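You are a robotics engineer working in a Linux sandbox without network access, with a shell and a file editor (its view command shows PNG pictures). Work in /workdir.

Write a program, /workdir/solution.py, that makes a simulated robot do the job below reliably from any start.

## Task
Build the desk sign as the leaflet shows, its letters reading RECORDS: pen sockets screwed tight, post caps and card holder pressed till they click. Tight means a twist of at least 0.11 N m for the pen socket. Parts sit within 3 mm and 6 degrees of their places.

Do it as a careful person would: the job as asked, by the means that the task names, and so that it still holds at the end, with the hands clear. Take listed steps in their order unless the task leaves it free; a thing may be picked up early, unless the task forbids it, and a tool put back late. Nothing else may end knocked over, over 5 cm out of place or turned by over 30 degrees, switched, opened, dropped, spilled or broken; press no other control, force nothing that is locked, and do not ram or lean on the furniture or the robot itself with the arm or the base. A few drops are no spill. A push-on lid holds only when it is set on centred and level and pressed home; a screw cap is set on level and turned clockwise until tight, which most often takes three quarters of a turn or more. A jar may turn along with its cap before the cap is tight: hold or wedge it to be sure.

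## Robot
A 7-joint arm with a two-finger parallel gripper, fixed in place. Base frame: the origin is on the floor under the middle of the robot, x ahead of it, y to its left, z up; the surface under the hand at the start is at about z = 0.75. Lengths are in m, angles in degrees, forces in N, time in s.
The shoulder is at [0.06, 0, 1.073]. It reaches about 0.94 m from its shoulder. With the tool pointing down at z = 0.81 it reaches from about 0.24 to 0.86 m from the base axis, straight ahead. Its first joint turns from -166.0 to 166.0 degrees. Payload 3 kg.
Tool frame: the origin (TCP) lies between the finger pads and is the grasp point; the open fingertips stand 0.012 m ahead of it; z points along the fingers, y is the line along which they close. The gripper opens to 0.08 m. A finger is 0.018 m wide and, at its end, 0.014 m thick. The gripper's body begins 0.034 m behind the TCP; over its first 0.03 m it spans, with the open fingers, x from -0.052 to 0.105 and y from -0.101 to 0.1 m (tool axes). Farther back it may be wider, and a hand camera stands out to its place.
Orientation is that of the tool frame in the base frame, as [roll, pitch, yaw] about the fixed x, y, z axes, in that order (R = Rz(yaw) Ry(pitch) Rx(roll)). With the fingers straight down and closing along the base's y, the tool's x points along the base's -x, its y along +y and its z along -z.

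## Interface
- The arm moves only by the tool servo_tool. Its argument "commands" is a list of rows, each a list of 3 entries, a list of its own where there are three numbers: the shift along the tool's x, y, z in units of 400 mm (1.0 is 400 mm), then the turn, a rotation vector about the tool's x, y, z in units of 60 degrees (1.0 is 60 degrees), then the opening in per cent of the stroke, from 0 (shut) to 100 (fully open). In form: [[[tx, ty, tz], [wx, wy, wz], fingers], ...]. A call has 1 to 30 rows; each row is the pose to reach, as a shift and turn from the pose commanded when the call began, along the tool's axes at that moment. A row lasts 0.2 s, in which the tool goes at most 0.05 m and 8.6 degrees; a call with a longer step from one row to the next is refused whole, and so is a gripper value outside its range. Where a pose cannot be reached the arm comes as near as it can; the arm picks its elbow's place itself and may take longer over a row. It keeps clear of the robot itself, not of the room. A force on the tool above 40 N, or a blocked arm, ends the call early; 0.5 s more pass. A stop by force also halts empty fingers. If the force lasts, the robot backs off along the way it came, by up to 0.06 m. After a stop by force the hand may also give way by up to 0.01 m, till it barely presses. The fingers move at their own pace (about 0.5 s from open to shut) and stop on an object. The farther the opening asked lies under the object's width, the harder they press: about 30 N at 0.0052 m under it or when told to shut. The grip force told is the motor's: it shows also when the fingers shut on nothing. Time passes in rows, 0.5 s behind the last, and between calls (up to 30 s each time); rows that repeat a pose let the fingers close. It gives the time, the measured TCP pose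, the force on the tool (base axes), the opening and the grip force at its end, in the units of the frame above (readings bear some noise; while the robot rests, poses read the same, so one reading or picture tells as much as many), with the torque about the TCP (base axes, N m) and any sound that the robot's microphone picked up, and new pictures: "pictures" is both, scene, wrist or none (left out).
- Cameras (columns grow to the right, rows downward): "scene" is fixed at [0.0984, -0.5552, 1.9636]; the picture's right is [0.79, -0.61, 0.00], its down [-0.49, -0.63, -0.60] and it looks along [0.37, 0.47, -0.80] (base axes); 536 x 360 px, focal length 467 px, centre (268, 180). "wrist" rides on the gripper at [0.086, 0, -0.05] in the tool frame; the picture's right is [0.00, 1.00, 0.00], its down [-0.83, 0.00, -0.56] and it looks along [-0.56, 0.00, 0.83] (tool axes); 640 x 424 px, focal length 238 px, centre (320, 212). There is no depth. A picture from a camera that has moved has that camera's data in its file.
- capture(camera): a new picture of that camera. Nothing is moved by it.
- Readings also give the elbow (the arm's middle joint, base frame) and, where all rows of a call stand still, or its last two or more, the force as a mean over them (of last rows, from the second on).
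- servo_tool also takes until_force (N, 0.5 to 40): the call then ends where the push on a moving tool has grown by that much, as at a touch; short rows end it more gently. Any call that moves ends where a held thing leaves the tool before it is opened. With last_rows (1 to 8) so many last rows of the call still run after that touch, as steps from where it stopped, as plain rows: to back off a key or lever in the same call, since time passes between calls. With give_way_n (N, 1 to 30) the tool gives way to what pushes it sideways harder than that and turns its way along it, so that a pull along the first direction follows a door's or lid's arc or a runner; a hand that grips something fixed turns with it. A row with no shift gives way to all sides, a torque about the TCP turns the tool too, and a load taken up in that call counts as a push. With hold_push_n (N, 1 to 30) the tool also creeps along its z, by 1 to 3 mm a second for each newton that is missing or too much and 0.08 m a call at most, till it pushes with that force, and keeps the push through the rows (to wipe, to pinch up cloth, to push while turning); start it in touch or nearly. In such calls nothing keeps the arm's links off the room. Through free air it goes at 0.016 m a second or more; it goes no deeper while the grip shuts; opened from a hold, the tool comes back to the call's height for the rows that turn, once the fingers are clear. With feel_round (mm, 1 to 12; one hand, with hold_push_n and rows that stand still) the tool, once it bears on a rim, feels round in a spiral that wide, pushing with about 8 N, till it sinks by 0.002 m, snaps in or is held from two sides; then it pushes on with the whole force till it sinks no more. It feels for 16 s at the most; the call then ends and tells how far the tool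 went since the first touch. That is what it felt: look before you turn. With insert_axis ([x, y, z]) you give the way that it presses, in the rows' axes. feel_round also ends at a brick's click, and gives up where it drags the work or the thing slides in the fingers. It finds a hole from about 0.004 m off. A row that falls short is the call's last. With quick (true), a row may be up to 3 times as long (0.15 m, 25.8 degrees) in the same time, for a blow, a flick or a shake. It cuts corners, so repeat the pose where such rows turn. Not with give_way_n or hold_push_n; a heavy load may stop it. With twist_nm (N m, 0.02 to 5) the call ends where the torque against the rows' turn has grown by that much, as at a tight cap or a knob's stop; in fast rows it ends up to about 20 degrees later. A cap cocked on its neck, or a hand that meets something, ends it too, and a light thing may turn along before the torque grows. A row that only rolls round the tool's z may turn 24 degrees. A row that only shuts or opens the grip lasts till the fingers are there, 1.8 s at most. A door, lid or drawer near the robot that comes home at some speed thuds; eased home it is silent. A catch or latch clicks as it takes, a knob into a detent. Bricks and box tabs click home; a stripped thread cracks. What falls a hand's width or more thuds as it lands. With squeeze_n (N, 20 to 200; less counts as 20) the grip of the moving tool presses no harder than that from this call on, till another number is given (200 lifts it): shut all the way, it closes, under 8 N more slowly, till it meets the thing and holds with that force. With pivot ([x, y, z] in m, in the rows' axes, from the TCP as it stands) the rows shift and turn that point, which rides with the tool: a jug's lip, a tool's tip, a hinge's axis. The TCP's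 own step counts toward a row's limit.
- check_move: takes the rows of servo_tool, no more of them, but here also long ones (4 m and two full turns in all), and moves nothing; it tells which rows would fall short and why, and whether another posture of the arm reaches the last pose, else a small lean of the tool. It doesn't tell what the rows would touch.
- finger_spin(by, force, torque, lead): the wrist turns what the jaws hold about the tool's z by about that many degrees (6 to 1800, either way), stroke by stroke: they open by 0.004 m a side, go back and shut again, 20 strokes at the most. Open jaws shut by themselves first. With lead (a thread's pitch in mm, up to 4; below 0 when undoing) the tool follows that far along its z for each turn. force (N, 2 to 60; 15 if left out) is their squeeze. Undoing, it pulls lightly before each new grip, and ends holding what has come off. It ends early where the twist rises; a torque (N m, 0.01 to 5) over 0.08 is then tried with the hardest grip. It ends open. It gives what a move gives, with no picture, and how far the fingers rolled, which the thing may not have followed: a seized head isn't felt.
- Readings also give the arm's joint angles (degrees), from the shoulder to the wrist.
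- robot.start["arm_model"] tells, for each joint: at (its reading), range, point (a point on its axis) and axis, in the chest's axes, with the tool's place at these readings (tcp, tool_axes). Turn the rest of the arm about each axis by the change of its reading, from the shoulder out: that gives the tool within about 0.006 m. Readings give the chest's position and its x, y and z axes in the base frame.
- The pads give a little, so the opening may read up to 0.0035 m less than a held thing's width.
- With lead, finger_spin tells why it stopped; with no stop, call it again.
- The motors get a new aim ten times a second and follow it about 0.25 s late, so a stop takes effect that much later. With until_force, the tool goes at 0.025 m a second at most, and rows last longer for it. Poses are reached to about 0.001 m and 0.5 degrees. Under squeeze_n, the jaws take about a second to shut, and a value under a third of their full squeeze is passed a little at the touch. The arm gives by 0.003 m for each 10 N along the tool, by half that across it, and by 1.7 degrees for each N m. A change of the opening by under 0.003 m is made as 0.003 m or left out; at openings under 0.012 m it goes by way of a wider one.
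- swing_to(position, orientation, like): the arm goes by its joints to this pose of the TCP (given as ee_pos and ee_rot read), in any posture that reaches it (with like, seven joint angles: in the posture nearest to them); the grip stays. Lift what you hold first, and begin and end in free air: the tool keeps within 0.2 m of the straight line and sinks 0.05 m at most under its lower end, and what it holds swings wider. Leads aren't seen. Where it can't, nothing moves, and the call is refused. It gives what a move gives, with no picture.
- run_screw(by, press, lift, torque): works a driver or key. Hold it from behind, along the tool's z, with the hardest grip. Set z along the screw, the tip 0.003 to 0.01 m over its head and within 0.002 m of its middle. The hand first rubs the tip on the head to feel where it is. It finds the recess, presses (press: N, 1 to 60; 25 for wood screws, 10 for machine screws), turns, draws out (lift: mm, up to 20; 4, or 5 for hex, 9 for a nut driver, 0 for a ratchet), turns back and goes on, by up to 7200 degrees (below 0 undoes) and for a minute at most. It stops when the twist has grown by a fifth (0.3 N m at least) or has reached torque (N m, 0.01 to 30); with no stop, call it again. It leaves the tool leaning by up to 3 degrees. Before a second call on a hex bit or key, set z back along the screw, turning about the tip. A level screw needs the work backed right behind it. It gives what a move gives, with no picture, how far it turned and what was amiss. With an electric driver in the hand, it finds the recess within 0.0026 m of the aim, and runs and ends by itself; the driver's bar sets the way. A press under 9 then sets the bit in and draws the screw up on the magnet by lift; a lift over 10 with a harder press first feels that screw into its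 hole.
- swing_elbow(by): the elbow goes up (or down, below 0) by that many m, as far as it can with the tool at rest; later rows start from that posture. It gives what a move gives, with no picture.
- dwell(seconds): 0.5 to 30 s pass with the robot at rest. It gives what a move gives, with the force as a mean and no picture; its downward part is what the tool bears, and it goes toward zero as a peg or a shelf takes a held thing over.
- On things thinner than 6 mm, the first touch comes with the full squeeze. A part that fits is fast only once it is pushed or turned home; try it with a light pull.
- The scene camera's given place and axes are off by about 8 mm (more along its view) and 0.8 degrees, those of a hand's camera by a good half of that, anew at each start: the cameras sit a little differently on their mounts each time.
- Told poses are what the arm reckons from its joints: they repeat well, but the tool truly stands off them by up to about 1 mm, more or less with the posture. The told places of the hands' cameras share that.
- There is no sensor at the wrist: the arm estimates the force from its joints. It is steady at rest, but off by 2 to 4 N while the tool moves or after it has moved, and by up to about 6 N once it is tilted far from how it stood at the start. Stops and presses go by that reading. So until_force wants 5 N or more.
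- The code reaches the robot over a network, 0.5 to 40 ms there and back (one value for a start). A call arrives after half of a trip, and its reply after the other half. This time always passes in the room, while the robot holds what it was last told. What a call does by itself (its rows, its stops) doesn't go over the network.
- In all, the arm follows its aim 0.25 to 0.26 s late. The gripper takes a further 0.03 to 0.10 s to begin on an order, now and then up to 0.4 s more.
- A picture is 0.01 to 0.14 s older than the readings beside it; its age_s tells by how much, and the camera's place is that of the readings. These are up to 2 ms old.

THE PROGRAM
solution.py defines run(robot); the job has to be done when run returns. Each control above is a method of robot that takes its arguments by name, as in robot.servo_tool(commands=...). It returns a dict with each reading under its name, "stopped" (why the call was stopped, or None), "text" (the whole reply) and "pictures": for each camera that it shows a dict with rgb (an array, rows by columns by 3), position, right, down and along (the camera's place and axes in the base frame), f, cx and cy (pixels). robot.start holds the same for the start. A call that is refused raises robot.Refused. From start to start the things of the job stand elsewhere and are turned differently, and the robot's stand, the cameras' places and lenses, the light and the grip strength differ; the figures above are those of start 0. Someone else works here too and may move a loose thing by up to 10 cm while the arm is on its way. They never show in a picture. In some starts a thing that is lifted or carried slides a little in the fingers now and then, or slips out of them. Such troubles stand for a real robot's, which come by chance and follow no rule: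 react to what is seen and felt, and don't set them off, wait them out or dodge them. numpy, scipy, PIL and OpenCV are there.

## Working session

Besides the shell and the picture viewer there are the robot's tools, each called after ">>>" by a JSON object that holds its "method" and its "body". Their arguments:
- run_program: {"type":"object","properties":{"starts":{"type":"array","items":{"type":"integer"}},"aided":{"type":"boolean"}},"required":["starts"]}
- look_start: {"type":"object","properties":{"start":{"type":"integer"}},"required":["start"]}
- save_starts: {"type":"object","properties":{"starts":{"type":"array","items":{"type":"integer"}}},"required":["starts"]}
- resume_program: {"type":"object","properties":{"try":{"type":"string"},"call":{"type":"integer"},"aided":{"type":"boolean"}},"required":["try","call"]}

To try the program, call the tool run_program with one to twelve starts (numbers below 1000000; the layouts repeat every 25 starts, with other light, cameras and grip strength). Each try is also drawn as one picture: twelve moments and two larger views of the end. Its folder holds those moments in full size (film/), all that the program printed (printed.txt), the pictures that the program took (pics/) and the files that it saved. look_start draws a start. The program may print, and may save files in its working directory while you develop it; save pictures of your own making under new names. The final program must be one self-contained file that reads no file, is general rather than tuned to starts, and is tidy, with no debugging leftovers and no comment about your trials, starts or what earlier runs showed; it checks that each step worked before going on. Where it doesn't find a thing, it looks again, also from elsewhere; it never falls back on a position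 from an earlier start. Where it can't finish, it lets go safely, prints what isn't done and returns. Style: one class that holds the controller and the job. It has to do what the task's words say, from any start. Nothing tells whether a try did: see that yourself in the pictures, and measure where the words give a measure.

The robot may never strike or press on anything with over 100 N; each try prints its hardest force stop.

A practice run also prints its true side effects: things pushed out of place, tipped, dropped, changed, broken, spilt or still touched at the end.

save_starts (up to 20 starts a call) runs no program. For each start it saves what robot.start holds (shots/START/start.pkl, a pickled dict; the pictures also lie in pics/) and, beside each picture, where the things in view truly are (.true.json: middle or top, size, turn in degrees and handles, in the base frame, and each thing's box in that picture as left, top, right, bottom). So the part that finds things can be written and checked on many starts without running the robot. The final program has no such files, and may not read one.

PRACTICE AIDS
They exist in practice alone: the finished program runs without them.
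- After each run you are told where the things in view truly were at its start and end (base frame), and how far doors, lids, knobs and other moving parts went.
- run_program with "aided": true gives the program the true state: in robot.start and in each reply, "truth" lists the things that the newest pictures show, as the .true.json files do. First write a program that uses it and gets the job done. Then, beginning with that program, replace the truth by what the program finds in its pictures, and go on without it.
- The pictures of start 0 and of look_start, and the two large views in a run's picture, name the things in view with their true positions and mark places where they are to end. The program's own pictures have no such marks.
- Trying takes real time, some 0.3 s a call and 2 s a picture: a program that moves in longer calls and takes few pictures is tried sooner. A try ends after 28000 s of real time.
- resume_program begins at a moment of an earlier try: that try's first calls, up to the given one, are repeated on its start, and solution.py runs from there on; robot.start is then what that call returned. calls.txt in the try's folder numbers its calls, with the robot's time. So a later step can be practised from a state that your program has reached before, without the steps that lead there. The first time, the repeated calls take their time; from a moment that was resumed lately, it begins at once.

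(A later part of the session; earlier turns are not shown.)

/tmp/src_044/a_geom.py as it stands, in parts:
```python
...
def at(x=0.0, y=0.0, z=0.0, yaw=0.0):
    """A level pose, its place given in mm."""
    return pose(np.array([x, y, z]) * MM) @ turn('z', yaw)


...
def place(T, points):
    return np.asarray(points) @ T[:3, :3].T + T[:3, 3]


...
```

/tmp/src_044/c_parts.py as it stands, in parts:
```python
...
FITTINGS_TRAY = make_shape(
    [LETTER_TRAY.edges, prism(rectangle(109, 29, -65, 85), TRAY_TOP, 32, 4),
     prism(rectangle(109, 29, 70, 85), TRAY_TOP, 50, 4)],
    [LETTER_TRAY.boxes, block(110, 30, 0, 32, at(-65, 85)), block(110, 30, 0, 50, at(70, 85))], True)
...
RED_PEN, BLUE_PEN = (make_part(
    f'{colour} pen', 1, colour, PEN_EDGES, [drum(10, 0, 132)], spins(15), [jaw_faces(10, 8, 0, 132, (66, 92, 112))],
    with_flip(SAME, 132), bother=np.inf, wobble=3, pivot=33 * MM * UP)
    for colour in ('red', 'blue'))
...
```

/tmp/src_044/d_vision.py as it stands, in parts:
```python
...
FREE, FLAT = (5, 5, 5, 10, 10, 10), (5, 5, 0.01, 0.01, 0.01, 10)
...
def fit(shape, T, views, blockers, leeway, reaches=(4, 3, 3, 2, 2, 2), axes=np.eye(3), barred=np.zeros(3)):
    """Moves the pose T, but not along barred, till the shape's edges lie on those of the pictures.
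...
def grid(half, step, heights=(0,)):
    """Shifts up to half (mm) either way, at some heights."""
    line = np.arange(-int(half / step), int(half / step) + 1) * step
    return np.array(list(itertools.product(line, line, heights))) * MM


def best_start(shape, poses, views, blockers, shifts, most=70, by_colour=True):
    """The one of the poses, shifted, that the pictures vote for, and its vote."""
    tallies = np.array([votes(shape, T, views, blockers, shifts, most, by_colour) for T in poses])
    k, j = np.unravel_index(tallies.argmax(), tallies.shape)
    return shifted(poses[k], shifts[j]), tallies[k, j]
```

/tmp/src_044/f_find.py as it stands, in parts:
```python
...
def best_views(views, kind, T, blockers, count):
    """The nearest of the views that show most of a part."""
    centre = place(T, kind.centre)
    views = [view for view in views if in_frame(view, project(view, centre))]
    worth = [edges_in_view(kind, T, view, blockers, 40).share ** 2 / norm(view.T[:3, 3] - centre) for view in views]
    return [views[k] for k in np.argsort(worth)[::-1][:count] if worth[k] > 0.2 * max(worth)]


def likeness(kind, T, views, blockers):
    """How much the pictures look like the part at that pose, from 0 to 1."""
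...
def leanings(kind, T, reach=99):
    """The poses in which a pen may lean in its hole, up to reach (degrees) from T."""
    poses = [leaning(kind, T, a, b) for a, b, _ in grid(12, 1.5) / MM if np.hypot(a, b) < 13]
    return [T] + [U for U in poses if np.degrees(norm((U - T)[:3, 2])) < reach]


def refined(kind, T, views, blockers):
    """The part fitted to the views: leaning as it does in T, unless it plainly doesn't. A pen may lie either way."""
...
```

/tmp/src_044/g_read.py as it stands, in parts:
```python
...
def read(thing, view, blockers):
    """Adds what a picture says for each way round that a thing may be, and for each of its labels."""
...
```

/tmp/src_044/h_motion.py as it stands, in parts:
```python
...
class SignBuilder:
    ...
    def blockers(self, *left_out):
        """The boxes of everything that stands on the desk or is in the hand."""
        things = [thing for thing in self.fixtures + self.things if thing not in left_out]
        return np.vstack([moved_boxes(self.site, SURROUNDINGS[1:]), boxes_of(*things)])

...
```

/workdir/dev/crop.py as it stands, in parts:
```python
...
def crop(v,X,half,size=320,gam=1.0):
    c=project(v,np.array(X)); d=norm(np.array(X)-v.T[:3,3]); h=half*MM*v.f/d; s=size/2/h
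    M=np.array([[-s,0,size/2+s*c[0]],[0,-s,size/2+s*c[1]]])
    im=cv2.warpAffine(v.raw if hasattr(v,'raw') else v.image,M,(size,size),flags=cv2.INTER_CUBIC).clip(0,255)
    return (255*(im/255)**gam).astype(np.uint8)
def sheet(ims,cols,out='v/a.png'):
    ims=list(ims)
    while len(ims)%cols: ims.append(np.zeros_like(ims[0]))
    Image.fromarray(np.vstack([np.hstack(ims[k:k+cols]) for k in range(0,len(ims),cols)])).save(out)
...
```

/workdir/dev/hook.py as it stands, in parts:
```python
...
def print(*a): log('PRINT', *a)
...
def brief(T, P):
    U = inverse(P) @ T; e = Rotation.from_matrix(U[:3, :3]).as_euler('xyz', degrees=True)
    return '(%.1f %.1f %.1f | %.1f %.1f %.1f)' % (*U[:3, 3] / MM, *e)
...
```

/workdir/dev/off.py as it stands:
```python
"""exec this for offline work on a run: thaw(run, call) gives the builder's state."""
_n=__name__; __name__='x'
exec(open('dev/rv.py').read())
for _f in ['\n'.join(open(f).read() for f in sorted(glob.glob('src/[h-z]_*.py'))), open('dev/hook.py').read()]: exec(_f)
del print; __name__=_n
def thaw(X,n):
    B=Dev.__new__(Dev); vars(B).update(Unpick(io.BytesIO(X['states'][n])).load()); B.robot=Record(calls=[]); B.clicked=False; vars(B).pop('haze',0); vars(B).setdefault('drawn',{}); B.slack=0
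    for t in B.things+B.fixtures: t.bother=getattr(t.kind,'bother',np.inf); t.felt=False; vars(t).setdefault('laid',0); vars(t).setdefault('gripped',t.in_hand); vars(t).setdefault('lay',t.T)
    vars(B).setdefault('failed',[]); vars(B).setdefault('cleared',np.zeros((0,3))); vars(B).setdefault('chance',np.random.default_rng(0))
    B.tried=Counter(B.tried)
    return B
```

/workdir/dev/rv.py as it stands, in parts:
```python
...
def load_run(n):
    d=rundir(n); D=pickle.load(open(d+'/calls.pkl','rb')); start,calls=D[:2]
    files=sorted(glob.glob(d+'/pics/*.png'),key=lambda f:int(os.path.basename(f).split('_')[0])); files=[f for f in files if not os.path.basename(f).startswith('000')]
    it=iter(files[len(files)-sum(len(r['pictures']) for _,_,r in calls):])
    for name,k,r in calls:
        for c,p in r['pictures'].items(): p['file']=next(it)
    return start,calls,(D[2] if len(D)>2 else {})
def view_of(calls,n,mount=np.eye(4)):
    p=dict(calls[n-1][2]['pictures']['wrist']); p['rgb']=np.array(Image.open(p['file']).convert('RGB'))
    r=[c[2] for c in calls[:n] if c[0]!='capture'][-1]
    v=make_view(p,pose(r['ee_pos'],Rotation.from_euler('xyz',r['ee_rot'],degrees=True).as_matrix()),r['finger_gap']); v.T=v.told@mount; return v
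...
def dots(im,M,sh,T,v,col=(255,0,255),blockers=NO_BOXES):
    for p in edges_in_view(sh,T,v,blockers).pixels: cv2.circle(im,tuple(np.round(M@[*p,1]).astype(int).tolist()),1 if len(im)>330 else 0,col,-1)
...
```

View /workdir/v/b.png

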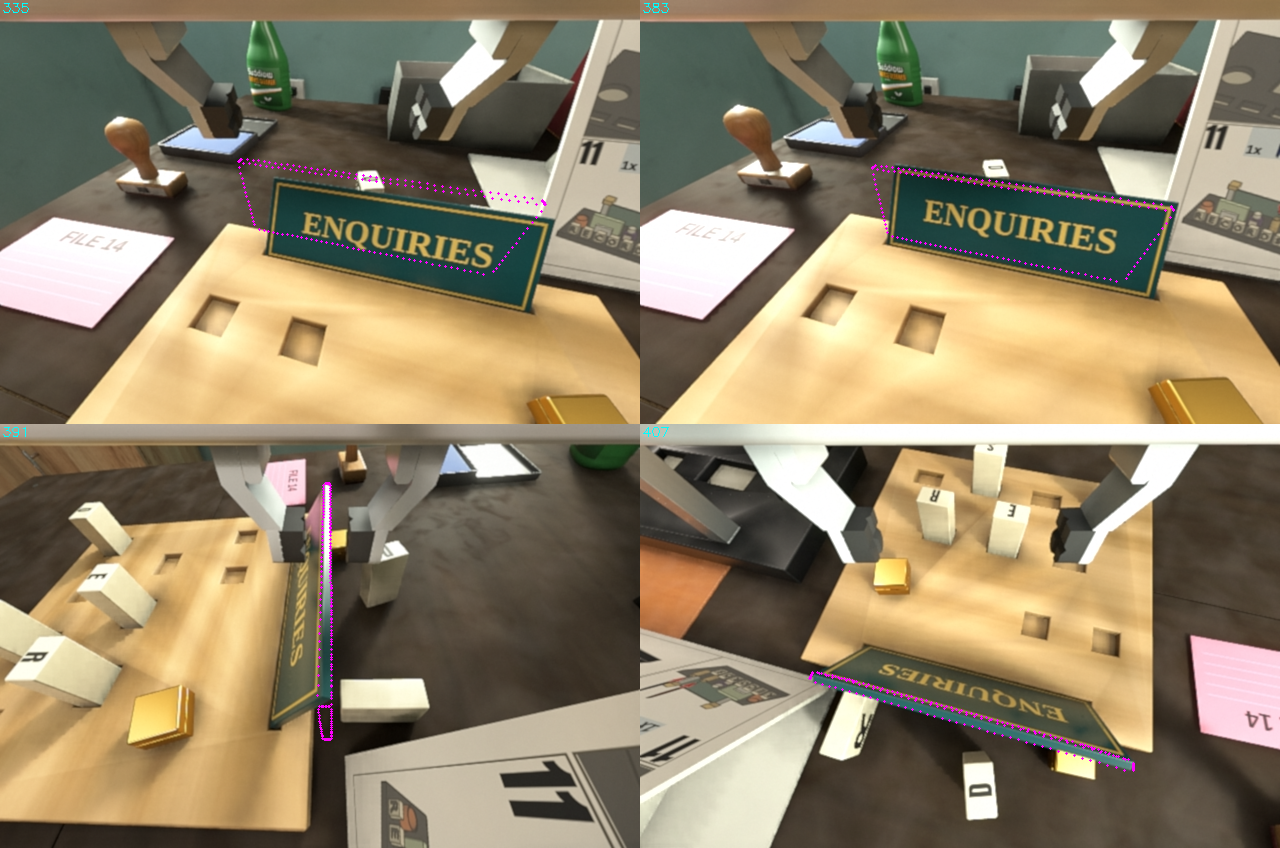

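View /workdir/v/a.png

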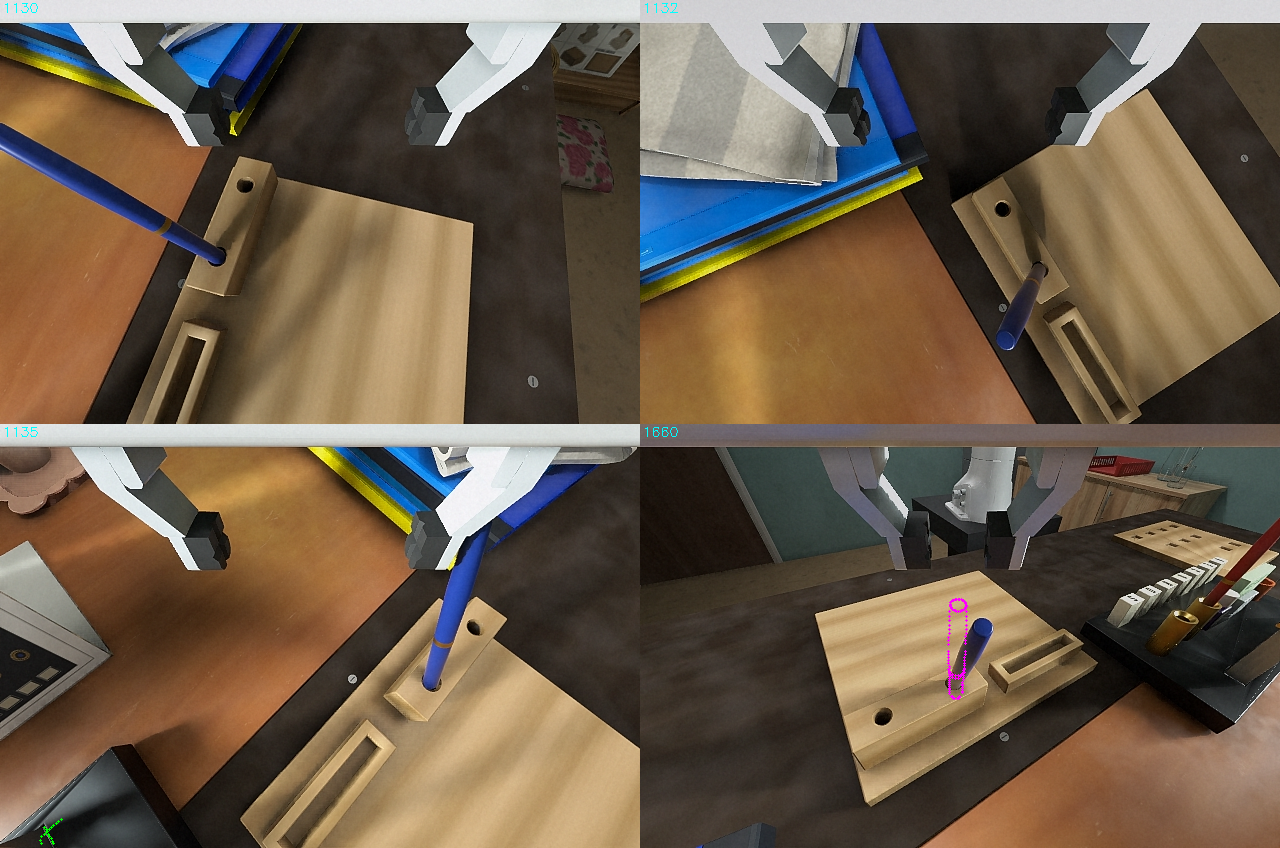

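```bash
cd /workdir && cat src/f_find.py; sed -n 140,232p src/g_take.py
```

```text
# ---------------------------------------------------------------- finding the parts

SIDES = np.array([np.eye(4), *(turn(axis, a) for axis in 'xy' for a in (90, -90)), turn('x', 180)])


def make_thing(kind, T, score=1.0):
    return Record(kind=kind, T=T, score=score, in_hand=None, laid=0, bother=getattr(kind, 'bother', np.inf),
                  evidence=np.zeros((len(kind.ways), len(kind.labels))) if kind in PARTS else None)


def boxes_of(*things):
    return np.vstack([NO_BOXES] + [moved_boxes(thing.T, thing.kind.boxes) for thing in things])


def middle(thing):
    return place(thing.T, thing.kind.centre)


def shift_all(things, by):
    for thing in things:
        thing.T = shifted(thing.T, by)


def spun(T, centre, axis, angle):
    return nudged(T, np.r_[0, 0, 0, np.radians(angle) * np.asarray(axis)], centre)


def set_down(kind, T, point):
    """The pose with the axes of T that has the part's underside over the point."""
    T = pose(R=T[:3, :3])
    low = corners(moved_boxes(T, kind.boxes))[:, 2].min()
    return shifted(T, point - [*place(T, kind.centre)[:2], low])


def plinth_site(picture):
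    """Roughly where the dark plinth lies between its two wooden trays, by the room's camera."""
    view, line = make_view(picture), np.arange(-1.1, 1.105, 0.01)
    X = np.stack(np.meshgrid(0.3 + line, line, [DESK + 0.015], indexing='ij'), -1)[:, :, 0]
    colours = sample(view.rgb, project(view, X)).astype(np.float32)
    warm = colours[..., 0] - colours[..., 2]
    warm = ramp(warm / np.percentile(warm[colours.any(-1)], 97), 0.2, 0.5).astype(np.float32)
    near, sites = grid(500, 10).reshape(101, 101, 3), []
    for yaw in range(-180, 180, 3):
        u, v, _ = place(turn('z', -yaw), near / MM).transpose(2, 0, 1)
        kernel = 0
        for left, right, front, back, weight in (
                (-440, -210, -95, 130, 1), (205, 445, -95, 130, 1), (-155, 155, -80, 75, -1),
                (-450, 450, -200, -120, -1), (-520, -460, -100, 130, -0.3)):
            area = (u > left) & (u < right) & (v > front) & (v < back)
            kernel = kernel + weight * area / area.sum()
        vote = cv2.filter2D(warm, -1, kernel, borderType=cv2.BORDER_CONSTANT) - 9 * (X @ turn('z', yaw)[:3, 1] < 0.2)
        sites.append((vote.max(), yaw, X.reshape(-1, 3)[vote.argmax()]))
    _, yaw, point = max(sites, key=lambda site: site[0])
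    return pose([*point[:2], DESK]) @ turn('z', yaw)


def rests(kind):
    """For each side that a part can lie on, its turns that look different."""
    if 'rests' not in kind.cache:
        groups, seen, alike = [], np.zeros((0, 3, 3)), np.vstack(kind.ways[:, None] @ kind.twins)
        for side in SIDES:
            group = []
            for T in spins(10) @ side:
                if not (np.einsum('ij,nij->n', T[:3, :3], seen) > 2.98).any():
                    group.append(T)
                    seen = np.vstack([seen, (T @ alike)[:, :3, :3]])
            groups += [group] * bool(group)
        kind.cache['rests'] = groups
    return kind.cache['rests']


def best_views(views, kind, T, blockers, count):
    """The nearest of the views that show most of a part."""
    centre = place(T, kind.centre)
    views = [view for view in views if in_frame(view, project(view, centre))]
    worth = [edges_in_view(kind, T, view, blockers, 40).share ** 2 / norm(view.T[:3, 3] - centre) for view in views]
    return [views[k] for k in np.argsort(worth)[::-1][:count] if worth[k] > 0.2 * max(worth)]


def likeness(kind, T, views, blockers):
    """How much the pictures look like the part at that pose, from 0 to 1."""
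    match, fill, halo, shown = [], [], [], 0.0
    for view in views:
        edges = edges_in_view(kind, T, view, blockers, 200)
        if len(edges.X):
            offset, clear = seek_edges(view, edges, 2)
            like, rim = paint(view, kind.colour), edges.inward != 0
            inner = project(view, 0.65 * edges.X + 0.35 * place(T, kind.centre))
            outer = edges.pixels - 4 * edges.inward[:, None] * edges.normal
            match.extend(np.minimum(1.5 * clear / (1 + (offset / 0.9) ** 2), 1))
            fill.extend(sample(like, inner[None])[0] / 255)
            halo.extend(sample(like, outer[None])[0][rim] / 255)
            shown += edges.share
    if len(halo) < 12:
        return 0.0
    return np.mean(match) * min(np.mean(fill) / kind.fill, 1) * (1 - 0.7 * np.mean(halo)) * min(shown / 0.8, 1)


def leans_in_hole(kind, T):
    return kind.wobble > 1 and T[2, 2] > 0.9


def lies_flat(kind, T):
    return kind is PLATE and abs(T[2, 1]) > 0.4


def leaning(kind, T, a=0, b=0):
    """A pen's pose in the hole where it stands, if it leans by these angles."""
    return pose(place(T, kind.pivot)) @ turn('z', heading(T[:3, 0])) @ turn('x', a) @ turn('y', b) @ pose(-kind.pivot)


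def leanings(kind, T, reach=99):
    """The poses in which a pen may lean in its hole, up to reach (degrees) from T."""
    poses = [leaning(kind, T, a, b) for a, b, _ in grid(12, 1.5) / MM if np.hypot(a, b) < 13]
    return [T] + [U for U in poses if np.degrees(norm((U - T)[:3, 2])) < reach]


def refined(kind, T, views, blockers):
    """The part fitted to the views: leaning as it does in T, unless it plainly doesn't. A pen may lie either way."""
    if leans_in_hole(kind, T):
        T = best_start(kind, leanings(kind, T), views, blockers, grid(2, 2))[0]
    elif kind.wobble > 1:
        T = fit(kind, T, views, blockers, FLAT, (4, 4, 3, 2))[0]
        T = best_start(kind, T @ kind.ways, views, blockers, np.outer(np.arange(-25, 26) * MM, T[:3, 2]), 200)[0]
    level = fit(kind, T, views, blockers, FLAT, (3, 3, 2, 2))[0]
    free = fit(kind, level, views, blockers, FREE, (3, 3, 3, 2, 2))[0]
    level, free = (make_thing(kind, U, likeness(kind, U, views, blockers)) for U in (level, free))
    return free if free.score > 1.15 * level.score else level


def long_poses(kind, T, views, blockers):
    """Where a long part may be, from a rough pose: with that lean and, if it lies, also propped up."""
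    length, reach = T[:3, kind.size.argmax()], int(kind.size.max() / MM / 2)
    if abs(length[2]) > 0.5:
        return [T]

    def best(axis, most, along, across, up):
        turns = [spun(T, place(T, kind.centre), axis, angle) for angle in np.linspace(-most, most, 11)]
        shifts = np.array(list(itertools.product(range(-along, along + 1, 2), range(-across, across + 1, 2), up))) * MM
        return best_start(kind, turns, views, blockers, place(turn('z', heading(length)), shifts), 150)[0]
    T = best(UP, 7.5, reach, 12, [0])
    if kind is not PLATE:
        return [T, best(np.cross(UP, length), 25, reach, 6, range(-12, 19, 2))]
    return [T, best(T[:3, 0], 35, 8, 8, range(0, 25, 2))] if lies_flat(kind, T) else [T]


def colour_spots(kind, ground, height, views, blockers):
    """The points, so high over a grid, at which the views agree on a patch of the part's colour; the best first."""
    points = ground + height * UP
    total, weight = np.zeros(points.shape[:2]), np.zeros(points.shape[:2]) + 3
    for view in views:
        eye, pixels = view.T[:3, 3], project(view, points)
        shows = in_frame(view, pixels) & (norm(points - eye) < 0.5) & (eye[2] > points[..., 2] + 0.02)
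        if shows.any():
            sight = points[shows] - eye
            shows[shows] = in_sight(view, points[shows] - sight / sight[:, 2:] * (height - 7 * MM), blockers)
            near = shows * norm(points - eye) ** -2.0
            total, weight = total + near * sample(paint(view, kind.colour), pixels) / 255, weight + near
    agreed = cv2.GaussianBlur(total / weight, (0, 0), 1.5) / kind.fill
    agreed -= cv2.GaussianBlur(agreed, (0, 0), 10)
    peaks = (agreed >= cv2.dilate(agreed, np.ones((7, 7)))) & (agreed > 0.15)
    return points[peaks][np.argsort(-agreed[peaks])]


def guess_at(kind, spot, levels, views, blockers):
    """The likeliest poses of a part that rests near the spot on one of the levels."""
    views = best_views(views, kind, set_down(kind, np.eye(4), np.r_[spot[:2], max(levels)]), blockers, 4)
    shifts = grid(min(max(kind.size) / MM / 2, 20), 2, (np.array(levels) - levels[0]) / MM)
    starts = [best_start(kind, [set_down(kind, T, np.r_[spot[:2], levels[0]]) for T in group], views, blockers, shifts)
              for group in rests(kind)]
    top = max(vote for _, vote in starts)
    starts = [T for T, vote in starts if vote > max(0.8 * top, 0.15)]
    if kind.size.max() > 80 * MM:
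        starts = [U for T in starts for U in long_poses(kind, T, views, blockers)]
    return [refined(kind, T, views, blockers) for T in starts]


def guess_leaning(kind, centre, views, blockers):
    """The likeliest poses of a part that has its middle near the centre and may lean any way."""
    views = best_views(views, kind, pose(centre - kind.centre), blockers, 3)
    starts, shifts = [], grid(12, 3, range(-12, 13, 3))
    for group, lean in itertools.product(rests(kind), (20, 40)):
        turns = [way @ turn('x', lean) @ way.T @ T for T in group[::2] for way in spins(45)]
        poses = [shifted(T, centre - place(T, kind.centre)) for T in turns]
        starts.append(best_start(kind, poses, views, blockers, shifts, 40))
    starts.sort(key=lambda start: -start[1])
    return [refined(kind, fit(kind, T, views, blockers, FREE, (6, 5, 4, 4))[0], views, blockers) for T, _ in starts[:4]]


def same_pose(A, B, mm, degrees):
    return norm((A - B)[:3, 3]) < mm * MM and norm(turn_between(A, B)) < degrees


def alike(a, b):
    """Whether two things are the same part in much the same pose."""
    if a.kind is not b.kind or norm(middle(a) - middle(b)) > 8 * MM:
        return False
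    poses = b.T @ np.vstack(b.kind.ways[:, None] @ b.kind.twins)
    return np.einsum('ij,nij->n', a.T[:3, :3], poses[:, :3, :3]).max() > 2.9


def overlap(a, b):
    """Whether two things would be in one another."""
    if norm(middle(a) - middle(b)) > (norm(a.kind.size) + norm(b.kind.size)) / 2:
        return False
    return clearance(boxes_of(a)[None], boxes_of(b), 0)[0] < -4 * MM
    some = opening < WIDE
    return tools[some], opening[some], (cost[twin, grip] + (skew / 0.5) ** 2 * (1 + lever / (8 * MM)))[some]


def bearing_on(points, tilts):
    """Poses of the hand in which the lowest edge of the fingertips lies on one of the points."""
    tools = np.array([hand((0, 0, 0), yaw, tilt) @ at(-9 * np.sign(tilt), 0, -FINGERTIP / MM)
                      for yaw in range(0, 360, 15) for tilt in tilts])
    return np.vstack([shifted(tools, point) for point in points])


def sliding_holds(thing):
    """Poses of the hand to slide a part by: each lot with its costs, its directions and whether it rakes.

    The fingertips bear on the part's top or, across the axis of one that would roll, rake it from behind.
    """
    boxes, axis = boxes_of(thing), thing.T[:3, 2]
    height = np.ptp(corners(boxes)[:, 2])
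    lies, tilts = abs(axis[2]) < 0.5, range(-55, 56, 5) if height < 40 * MM else [0]
    along = 4 * thing.T[:3, 0] if thing.kind is PLATE else axis
    spine = middle(thing) + np.outer(np.arange(-16, 17, 8) * MM if lies else [0], along * [1, 1, 0])
    poses = bearing_on(spine + height / 2 * UP, tilts)
    if not (thing.kind.round and lies):
        ways = (thing.T @ SIDES[np.abs(thing.T[2, :3] @ SIDES[:, :3, 2].T).argmax()] @ spins(30))[:, :3, 0]
        skidding = (tilt_of(poses) / 20) ** 4       # slanting fingertips skid on a flat top
        yield poses, skidding, unit(ways * [1, 1, 0]), False
        return
    yield poses, 3 * (poses[:, :3, 1] @ axis) ** 8, unit(np.outer([1, -1], axis * [1, 1, 0])), False
    for way in unit(np.cross([axis, -axis], UP)):
        poses = bearing_on(np.vstack([spine + high * height * UP - back * MM * way
                                      for high in (0, 0.22) for back in np.arange(-1, 17, 3) + height / 2 / MM]), tilts)
        poses = poses[np.abs(poses[:, :3, 1] @ axis) > 0.8]
        gaps = clearance(moved_boxes(poses, finger_boxes(0)), boxes, 4 * MM)
        poses = poses[(gaps > 1.5 * MM) & (gaps < 4 * MM)]
        yield poses, 8 * (poses[:, :3, 1] @ way) ** 2, [way], True


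def squared_up(thing):
    """A thing's pose; if it is round and lies, rolled so that two of its faces to grip stand upright."""
    if not thing.kind.round or abs(thing.T[2, 2]) > 0.97:
        return thing.T
    return thing.T @ turn('z', wrap(24 * heading(thing.T[2, :2])) / 24)


# A plate that lies flat is taken by its long edges and let go over the plinth's left edge. Its foot sinks into the
# gap to the tray, which keeps it from sliding while one finger tips it up and both then close on its faces.

def tipped(angle):
    """The plate's pose, from its upright one, when it is tipped forward by an angle."""
    return at(0, -2.5) @ turn('x', angle) @ at(0, 2.5)


def plate_grip(height):
    return at(-21, 0, height) @ turn('y', 180)


EDGE_GRIPS = np.array([at(x, 0, 30) @ turn('x', 90) @ twin @ at(z=1.3) @ turn('y', tilt)
                       @ at(9 * np.sign(tilt), 0, -FINGERTIP / MM)
                       for x in (0, -15, 15, -30, 30) for twin in spins(180) for tilt in (0, -12, 12)])
LEDGE = at(-194, 0, PLINTH_TOP, 90) @ tipped(90)
IN_GAP = np.array([at(-162 - PLINTH_TOP * np.tan(np.radians(angle)), 0, 0, 90) @ tipped(angle)
                   for angle in range(40, 66, 2)])
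GAP_ROOM = np.vstack([box((-200, -125), (-92, 92), (0, 60)), box((-240, -110), (-48, 48), (0, 60))])
TIP_OPENING = 45 * MM


def tipping(T, lowest):
    """The hand's path to tip up a plate that leans in the pose T; the fingertips keep above the lowest height."""
    lean = np.degrees(np.arcsin(T[2, 1]))
    path = np.array([T @ tipped(angle - lean) @ at(0, -2.5, 60) @ turn('x', -angle)
                     @ at(0, TIP_OPENING / 2 / MM) @ plate_grip(0) for angle in np.linspace(lean, 20, 20)])
    path[:, 2, 3] += max(lowest + FINGERTIP - path[0, 2, 3], 0) * (1 - np.linspace(0, 1, 20) ** 3)
    return path


# ---------------------------------------------------------------- the leaflet's steps

def make_seat(kind, T, depth, how='insert', hosts=(), label=' ', most_tilt=32):
    """A part's pose on the plinth, how deep it goes in (mm), and the seats of the parts that take it."""
    return Record(kind=kind, T=T, depth=depth * MM, how=how, hosts=hosts, label=label, most_tilt=most_tilt)


SOCKET_SEATS = [make_seat(SOCKET, at(*stud, PLINTH_TOP), 9, 'screw', most_tilt=1) for stud in STUDS]
POST_SEATS = [make_seat(POST, at(*hole, 8, yaw), 16) for hole, yaw in zip(POST_HOLES, (0, 180))]
CARD_SEAT = make_seat(HOLDER, at(*HOLDER_SEAT, 16), 8, 'press')
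SEATS = [
    *SOCKET_SEATS, *POST_SEATS, make_seat(PLATE, at(0, 58, 24), 72, hosts=POST_SEATS),
    *(make_seat(CAP, at(*hole, 88), 8, 'press', [post]) for hole, post in zip(POST_HOLES, POST_SEATS)),
    CARD_SEAT, make_seat(INKPOT, at(*INKPOT_SEAT, 16), 8), make_seat(POT, at(*POT_SEAT, 16), 8),
    make_seat(PACK, at(*HOLDER_SEAT, 28), 22, hosts=[CARD_SEAT]),
    *(make_seat(LETTER, at(*slot, 14), 10, label=letter) for slot, letter in zip(SLOTS, WORD)),
    *(make_seat(pen, at(*stud, 38), 34, hosts=[socket], most_tilt=95)
      for pen, stud, socket in zip((RED_PEN, BLUE_PEN), STUDS, SOCKET_SEATS))]
```

```bash
cd /workdir && cat src/d_vision.py
```

```text
# ---------------------------------------------------------------- pictures

# How far a fit may go from where it starts: shifts (mm) and turns (degrees), by x, y and z.
FREE, FLAT = (5, 5, 5, 10, 10, 10), (5, 5, 0.01, 0.01, 0.01, 10)


def make_view(picture, tool=None, gap=0.0):
    """A picture, as brightness and two hues, with its camera's told pose; the hand's goes by the tool's."""
    axes = np.array([picture['right'], picture['down'], picture['along']]).T
    told = pose(picture['position'], Rotation.from_matrix(axes).as_matrix()) if tool is None else tool @ CAMERA
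    rgb = cv2.GaussianBlur(picture['rgb'].astype(np.float32), (0, 0), 0.7)
    hues = -np.diff(np.log(rgb + 20), axis=2)
    fingers = NO_BOXES if tool is None else moved_boxes(tool, finger_boxes(gap))
    return Record(rgb=picture['rgb'], image=np.dstack([1.7 * rgb.mean(2), 90 * hues]), told=told, T=told, tool=tool,
                  f=picture['f'], centre=np.array([picture['cx'], picture['cy']]) - 0.5, fingers=fingers,
                  gains=np.ones(3), maps={})


def project(view, points):
    """Pixels of the points; those behind the camera land far outside the picture."""
    c = (points - view.T[:3, 3]) @ view.T[:3, :3]
    return np.where(c[..., 2:] > 0.01, c[..., :2] / np.maximum(c[..., 2:], 0.01) * view.f + view.centre, -999)


def in_frame(view, pixels, border=3):
    h, w = view.image.shape[:2]
    return ((pixels > border) & (pixels < np.array([w, h]) - 1 - border)).all(-1)


def sample(image, pixels):
    """The image at a two-dimensional array of pixels."""
    return cv2.remap(image, pixels.astype(np.float32), None, cv2.INTER_LINEAR)


def in_sight(view, points, blockers):
    eye = view.T[:3, 3]
    return (in_frame(view, project(view, points)) & ~hidden(eye, points, view.fingers, 0.5 * MM)
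            & ~hidden(eye, points, blockers, -0.5 * MM))


def edges_in_view(shape, T, view, blockers, most=None):
    """The shape's edge points that show, with their pixels and normals in the picture.

    Bright is the side of the normal on which an edge is brighter, where that is known, and
    inward the side on which the shape lies, where the edge is part of its outline.
    """
    rows = shape.edges
    sight = place(inverse(T), view.T[:3, 3]) - rows[:, :3]
    facing = ((rows[:, 6:9] * sight).sum(1) > 0).astype(int) + ((rows[:, 9:12] * sight).sum(1) > 0)
    keep = np.flatnonzero((facing >= rows[:, 12]) & (facing <= rows[:, 13]))
    if most and len(keep) > most:
        keep = keep[np.linspace(0, len(keep) - 1, most).astype(int)]
    X, whole = place(T, rows[keep, :3]), len(keep)
    shows = in_sight(view, X, blockers)
    if shape.hides_itself:
        shows &= ~hidden(view.T[:3, 3], X, moved_boxes(T, shape.boxes), -0.7 * MM)
    rows, facing, X = rows[keep[shows]], facing[keep[shows]], X[shows]
    steps = np.array([0 * X, rows[:, 3:6], rows[:, 14:17], -rows[:, 6:9] - rows[:, 9:12]])
    pixels, along, bright, inward = project(view, X + MM * steps @ T[:3, :3].T)
    normal = unit(along - pixels)[:, ::-1] * [-1, 1]
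    bright, inward = (np.sign(((side - pixels) * normal).sum(1)) for side in (bright, inward))
    return Record(X=X, pixels=pixels, normal=normal, bright=bright, inward=inward * (facing == 1),
                  share=len(X) / max(whole, 1))


def seek_edges(view, edges, reach):
    """For each point, how far along its normal the picture has an edge, and how clear it is."""
    steps = np.arange(-reach - 2, reach + 3)
    line = edges.pixels[:, None] + steps[:, None] * edges.normal[:, None]
    aside = edges.normal[:, None, ::-1] * [1, -1]
    before, on, after = (sample(view.image, line + k * aside) for k in (-1, 0, 1))
    profile = (before + on + after) / 3
    across, along = (profile[:, 2:] - profile[:, :-2]) / 2, (after - before)[:, 2:-2] / 2
    strength = norm(across) * (across[..., 0] * edges.bright[:, None] >= 0)
    left, mid, right = strength[:, :-2], strength[:, 1:-1], strength[:, 2:]
    square = np.maximum(mid ** 2 - 3 * norm(along) ** 2, 0)
    clear = square / (square + 4.0 ** 2) * (mid >= left) * (mid > right)
    best = (clear * mid ** 0.25 * np.exp(-0.5 * (steps[2:-2] / reach) ** 2)).argmax(1)
    left, mid, right, clear = (a[np.arange(len(best)), best] for a in (left, mid, right, clear))
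    offset = best - reach + np.clip(0.5 * (right - left) / np.maximum(2 * mid - left - right, 1e-6), -1, 1)
    return offset, clear


def edge_equations(shape, T, view, blockers, reach):
    """Misfits (pixels) of the shape's edges, how each grows as its point moves, and weights."""
    edges = edges_in_view(shape, T, view, blockers, 400)
    if not len(edges.X):
        return edges.X, edges.X, np.zeros(0), np.zeros(0)
    offset, clear = seek_edges(view, edges, reach)
    c = place(inverse(view.T), edges.X)
    rate = view.f / c[:, 2:] * np.c_[edges.normal, -(edges.normal * c[:, :2]).sum(1) / c[:, 2]]
    return edges.X, rate @ view.T[:3, :3].T, offset, clear / (1 + (offset / (0.35 * reach)) ** 2)


def fit(shape, T, views, blockers, leeway, reaches=(4, 3, 3, 2, 2, 2), axes=np.eye(3), barred=np.zeros(3)):
    """Moves the pose T, but not along barred, till the shape's edges lie on those of the pictures.

    Gives the pose, and the share of the edge points that found their edge.
    """
    hold = np.kron(np.eye(2), axes) / (np.array(leeway) * np.repeat([MM, np.radians(1)], 3))
    hold = np.c_[hold, np.r_[0, 0, 0, 1e4 * shape.round * T[:3, 2]], np.r_[1e6 * barred, 0, 0, 0]]
    hold, gone, match = hold @ hold.T, np.zeros(6), 0.0
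    for reach in reaches:
        centre = place(T, shape.pivot)
        found = [edge_equations(shape, T, view, blockers, reach) for view in views]
        if sum(len(X) for X, _, _, _ in found) < 8:
            return T, 0.0
        X, rate, offset, weight = (np.concatenate(part) for part in zip(*found))
        J = np.c_[rate, np.cross(X - centre, rate)]
        twist = np.linalg.solve(J.T * weight @ J + hold, J.T @ (weight * offset) - hold @ gone)
        T, gone, match = nudged(T, twist, centre), gone + twist, np.mean(np.minimum(1.5 * weight, 1))
    return T, match


def sighted(shape, T, view, blockers, doubt, turning, axes=np.eye(3)):
    """The pose T as one picture corrects it, and the share of the edges that match.

    A picture tells well in which direction a thing is, but not how far. That is settled by how
    much T is in doubt along each of the axes (mm).
    """
    sight = (place(T, shape.pivot) - view.T[:3, 3]) @ axes
    barred = axes @ unit(sight / np.square(doubt))
    return fit(shape, T, [view], blockers, (4, 4, 4, *turning), (5, 4, 3, 2, 2), axes, barred)


def fit_mount(shape, T, views):
    """The pose of a shape on the desk and the camera's true place on the hand, fitted to it and to the open fingers."""
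    in_hand = [Record(**{**vars(view), 'T': CAMERA, 'fingers': NO_BOXES}) for view in views]
    fingers = best_start(OPEN_FINGERS, SAME, in_hand, NO_BOXES, grid(15, 1, range(-15, 16)), 50)[0]
    mount, freedom = inverse(fingers @ CAMERA) @ CAMERA, np.eye(12)[:, [0, 1, 5, 6, 7, 8, 9, 10, 11]]
    for view in views:
        view.T = view.told @ mount
    T = best_start(shape, [T], views[:1], NO_BOXES, grid(20, 1), 200)[0]
    own_views = [(OPEN_FINGERS, SAME[0], view) for view in in_hand]
    for reach in (8, 7, 6, 5, 4, 4, 3, 3, 2, 2, 2, 2):
        H, g = np.diag(np.tile(np.repeat([10 * MM, np.radians(1.0)], 3) ** -2.0, 2)), np.zeros(12)
        for what, where, view in [(shape, T, view) for view in views] + own_views:
            view.T = (view.told if what is shape else CAMERA) @ mount
            X, rate, offset, weight = edge_equations(what, where, view, NO_BOXES, reach)
            own, moves = rate @ view.T[:3, :3], rate * (what is shape)
            J = np.c_[moves, np.cross(X - T[:3, 3], moves), -own, -np.cross(place(inverse(view.T), X), own)]
            H, g = H + J.T * weight @ J, g + J.T @ (weight * offset)
        twist = freedom @ np.linalg.solve(freedom.T @ H @ freedom, freedom.T @ g)
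        T, mount = nudged(T, twist[:6], T[:3, 3]), mount @ nudged(np.eye(4), twist[6:], np.zeros(3))
    for view in views:
        view.T = view.told @ mount
    return T, mount


def ramp(x, low, high):
    return np.clip((x - low) / (high - low), 0, 1)


WOOD = np.array([170.0, 138.0, 94.0])   # the colours are scaled so that the trays have this one,
DESK_SHADE = 55                         # or less where the desk would then be brighter than this
PAINTS = {                              # of log(red / green), log(green / blue) and brightness
    'brass': lambda a, b, y: ramp(b - 1.5 * a, 0.22, 0.42) * ramp(b, 0.35, 0.55) * ramp(a, -0.1, -0.02),
    'orange': lambda a, b, y: ramp(a, 0.52, 0.68) * ramp(b / np.maximum(a, 0.1), 0.4, 0.55),
    'red': lambda a, b, y: ramp(a - b, 0.2, 0.5) * ramp(b, -0.15, -0.03),
    'violet': lambda a, b, y: ramp(a - 2 * b, 0.15, 0.45) * ramp(a + 0.1 * b, 0.02, 0.12) * ramp(b, 0.12, 0),
    'blue': lambda a, b, y: ramp(b, -0.15, -0.35) * ramp(a, 0.25, 0.1),
    'teal': lambda a, b, y: ramp(a, -0.08, -0.22) * ramp(b, -0.3, -0.15),
    'mint': lambda a, b, y: ramp(b - a, 0.15, 0.25) * ramp(a, 0.02, -0.05) * ramp(b, 0.04, 0.12),
    'ivory': lambda a, b, y: ramp(a + b, 0.45, 0.3) * ramp(b, -0.08, 0.0) * ramp(a, -0.12, -0.05) * ramp(y, 58, 88),
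    'grey': lambda a, b, y: ramp(a + b, 0.35, 0.18) * ramp(a + b, -0.45, -0.3) * ramp(y, 40, 65),
    'steel': lambda a, b, y: (ramp(a + b, 0.45, 0.25) * ramp(a + b, -0.5, -0.3) * ramp(a - b, 0.4, 0.25)
                              * ramp(y, 50, 80))}


def paint(view, colour):
    """At each pixel, how like the colour it is, from 0 to 255."""
    if colour not in view.maps:
        rgb = cv2.GaussianBlur(view.rgb.astype(np.float32), (0, 0), 0.8) * view.gains.astype(np.float32)
        rgb = np.minimum(rgb, np.float32(255 * view.gains.min()))
        a, b = -np.diff(np.log(rgb + 8), axis=2).transpose(2, 0, 1)
        like = (255 * PAINTS[colour](a, b, rgb.mean(2))).astype(np.uint8)
        view.maps[colour] = cv2.morphologyEx(like, cv2.MORPH_CLOSE, np.ones((5, 5), np.uint8))
    return view.maps[colour]


def edge_field(view):
    """At each pixel, how clear an edge is and its doubled angle, as a vector."""
    if 'edges' not in view.maps:
        gx, gy = (cv2.Sobel(view.image, -1, 1 - k, k, scale=1 / 8) for k in (0, 1))
        xx, yy, xy = (cv2.GaussianBlur((a * b).sum(-1), (0, 0), 0.8) for a, b in ((gx, gx), (gy, gy), (gx, gy)))
        field = np.dstack([xx - yy, 2 * xy]) / (xx + yy + 7.0 ** 2)[..., None]
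        view.maps['edges'] = cv2.GaussianBlur(field, (0, 0), 0.8)
    return view.maps['edges']


def votes(shape, T, views, blockers, shifts, most=70, by_colour=True):
    """For each shift of T, how well the shape's edges and its colour meet those of the pictures."""
    total, count = np.zeros(len(shifts)), 0.2 * most
    for view in views:
        edges = edges_in_view(shape, T, view, blockers, most)
        if len(edges.X):
            c = np.float32(place(inverse(view.T), edges.X)) + np.float32(shifts @ view.T[:3, :3])[:, None]
            pixels, (u, v) = c[..., :2] / c[..., 2:] * view.f + view.centre, edges.normal.T
            total += sample(edge_field(view), pixels).reshape(len(shifts), -1) @ np.c_[u * u - v * v, 2 * u * v].ravel()
            count += len(edges.X)
            if by_colour and hasattr(shape, 'colour'):
                like, step = paint(view, shape.colour), 2.5 * edges.normal
                total += (sample(like, pixels + step) / 255 - sample(like, pixels - step) / 255) @ edges.inward
    return total / count


def grid(half, step, heights=(0,)):
    """Shifts up to half (mm) either way, at some heights."""
    line = np.arange(-int(half / step), int(half / step) + 1) * step
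    return np.array(list(itertools.product(line, line, heights))) * MM


def best_start(shape, poses, views, blockers, shifts, most=70, by_colour=True):
    """The one of the poses, shifted, that the pictures vote for, and its vote."""
    tallies = np.array([votes(shape, T, views, blockers, shifts, most, by_colour) for T in poses])
    k, j = np.unravel_index(tallies.argmax(), tallies.shape)
    return shifted(poses[k], shifts[j]), tallies[k, j]
```

```bash
cd /workdir && cat > /tmp/q6.py <<'E'
exec(open('dev/off.py').read())
start,calls,X=load_run('044_start168')
B=thaw(X,1127)
def views_of(a,b):
    vs=[view_of(calls,n,X['mount']) for n in range(a,b+1) if calls[n-1][0]=='capture']
    for v in vs: v.gains=X['gains']
    return vs
vs=views_of(1128,1135); bl=B.blockers()
print(len(vs),brief(B.trays[1].T,B.site))
T0=B.trays[1].T@at(39,85,18); print(brief(T0,B.site))
use=best_views(vs,BLUE_PEN,T0,bl,5); print(len(use))
r=refined(BLUE_PEN,T0,use,bl); print(r.score,brief(r.T,B.site))
T,v=best_start(BLUE_PEN,leanings(BLUE_PEN,T0),use,bl,grid(2,2)); print(v,brief(T,B.site))
T,v=best_start(BLUE_PEN,leanings(BLUE_PEN,T0),use,bl,grid(6,2)); print(v,brief(T,B.site))
r2=fit(BLUE_PEN,T,use,bl,FREE); print(brief(r2[0],B.site),r2[1],likeness(BLUE_PEN,r2[0],use,bl))
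ims=[]
for v in vs:
    im,M=crop(v,place(T0,[0,0,.05]),110,420); dots(im,M,BLUE_PEN,r.T,v); dots(im,M,BLUE_PEN,r2[0],v,(0,255,0)); dots(im,M,FITTINGS_TRAY,B.trays[1].T,v,(255,255,0)); ims.append(im)
sheet(ims,3)
E
OMP_NUM_THREADS=1 python /tmp/q6.py
```

```text
3 (326.3 -153.5 -0.0 | 0.0 -0.0 0.0)
(365.3 -68.5 18.0 | 0.0 -0.0 0.0)
3
0.10079887847967418 (362.1 -71.9 18.3 | -6.0 6.0 -0.6)
0.30992414320734674 (361.8 -71.9 18.3 | -6.0 6.0 -0.6)
0.30992414320734674 (361.8 -71.9 18.3 | -6.0 6.0 -0.6)
(363.2 -72.1 19.4 | -6.3 5.4 -0.6) 0.23022729479855306 0.10684797749925903
```

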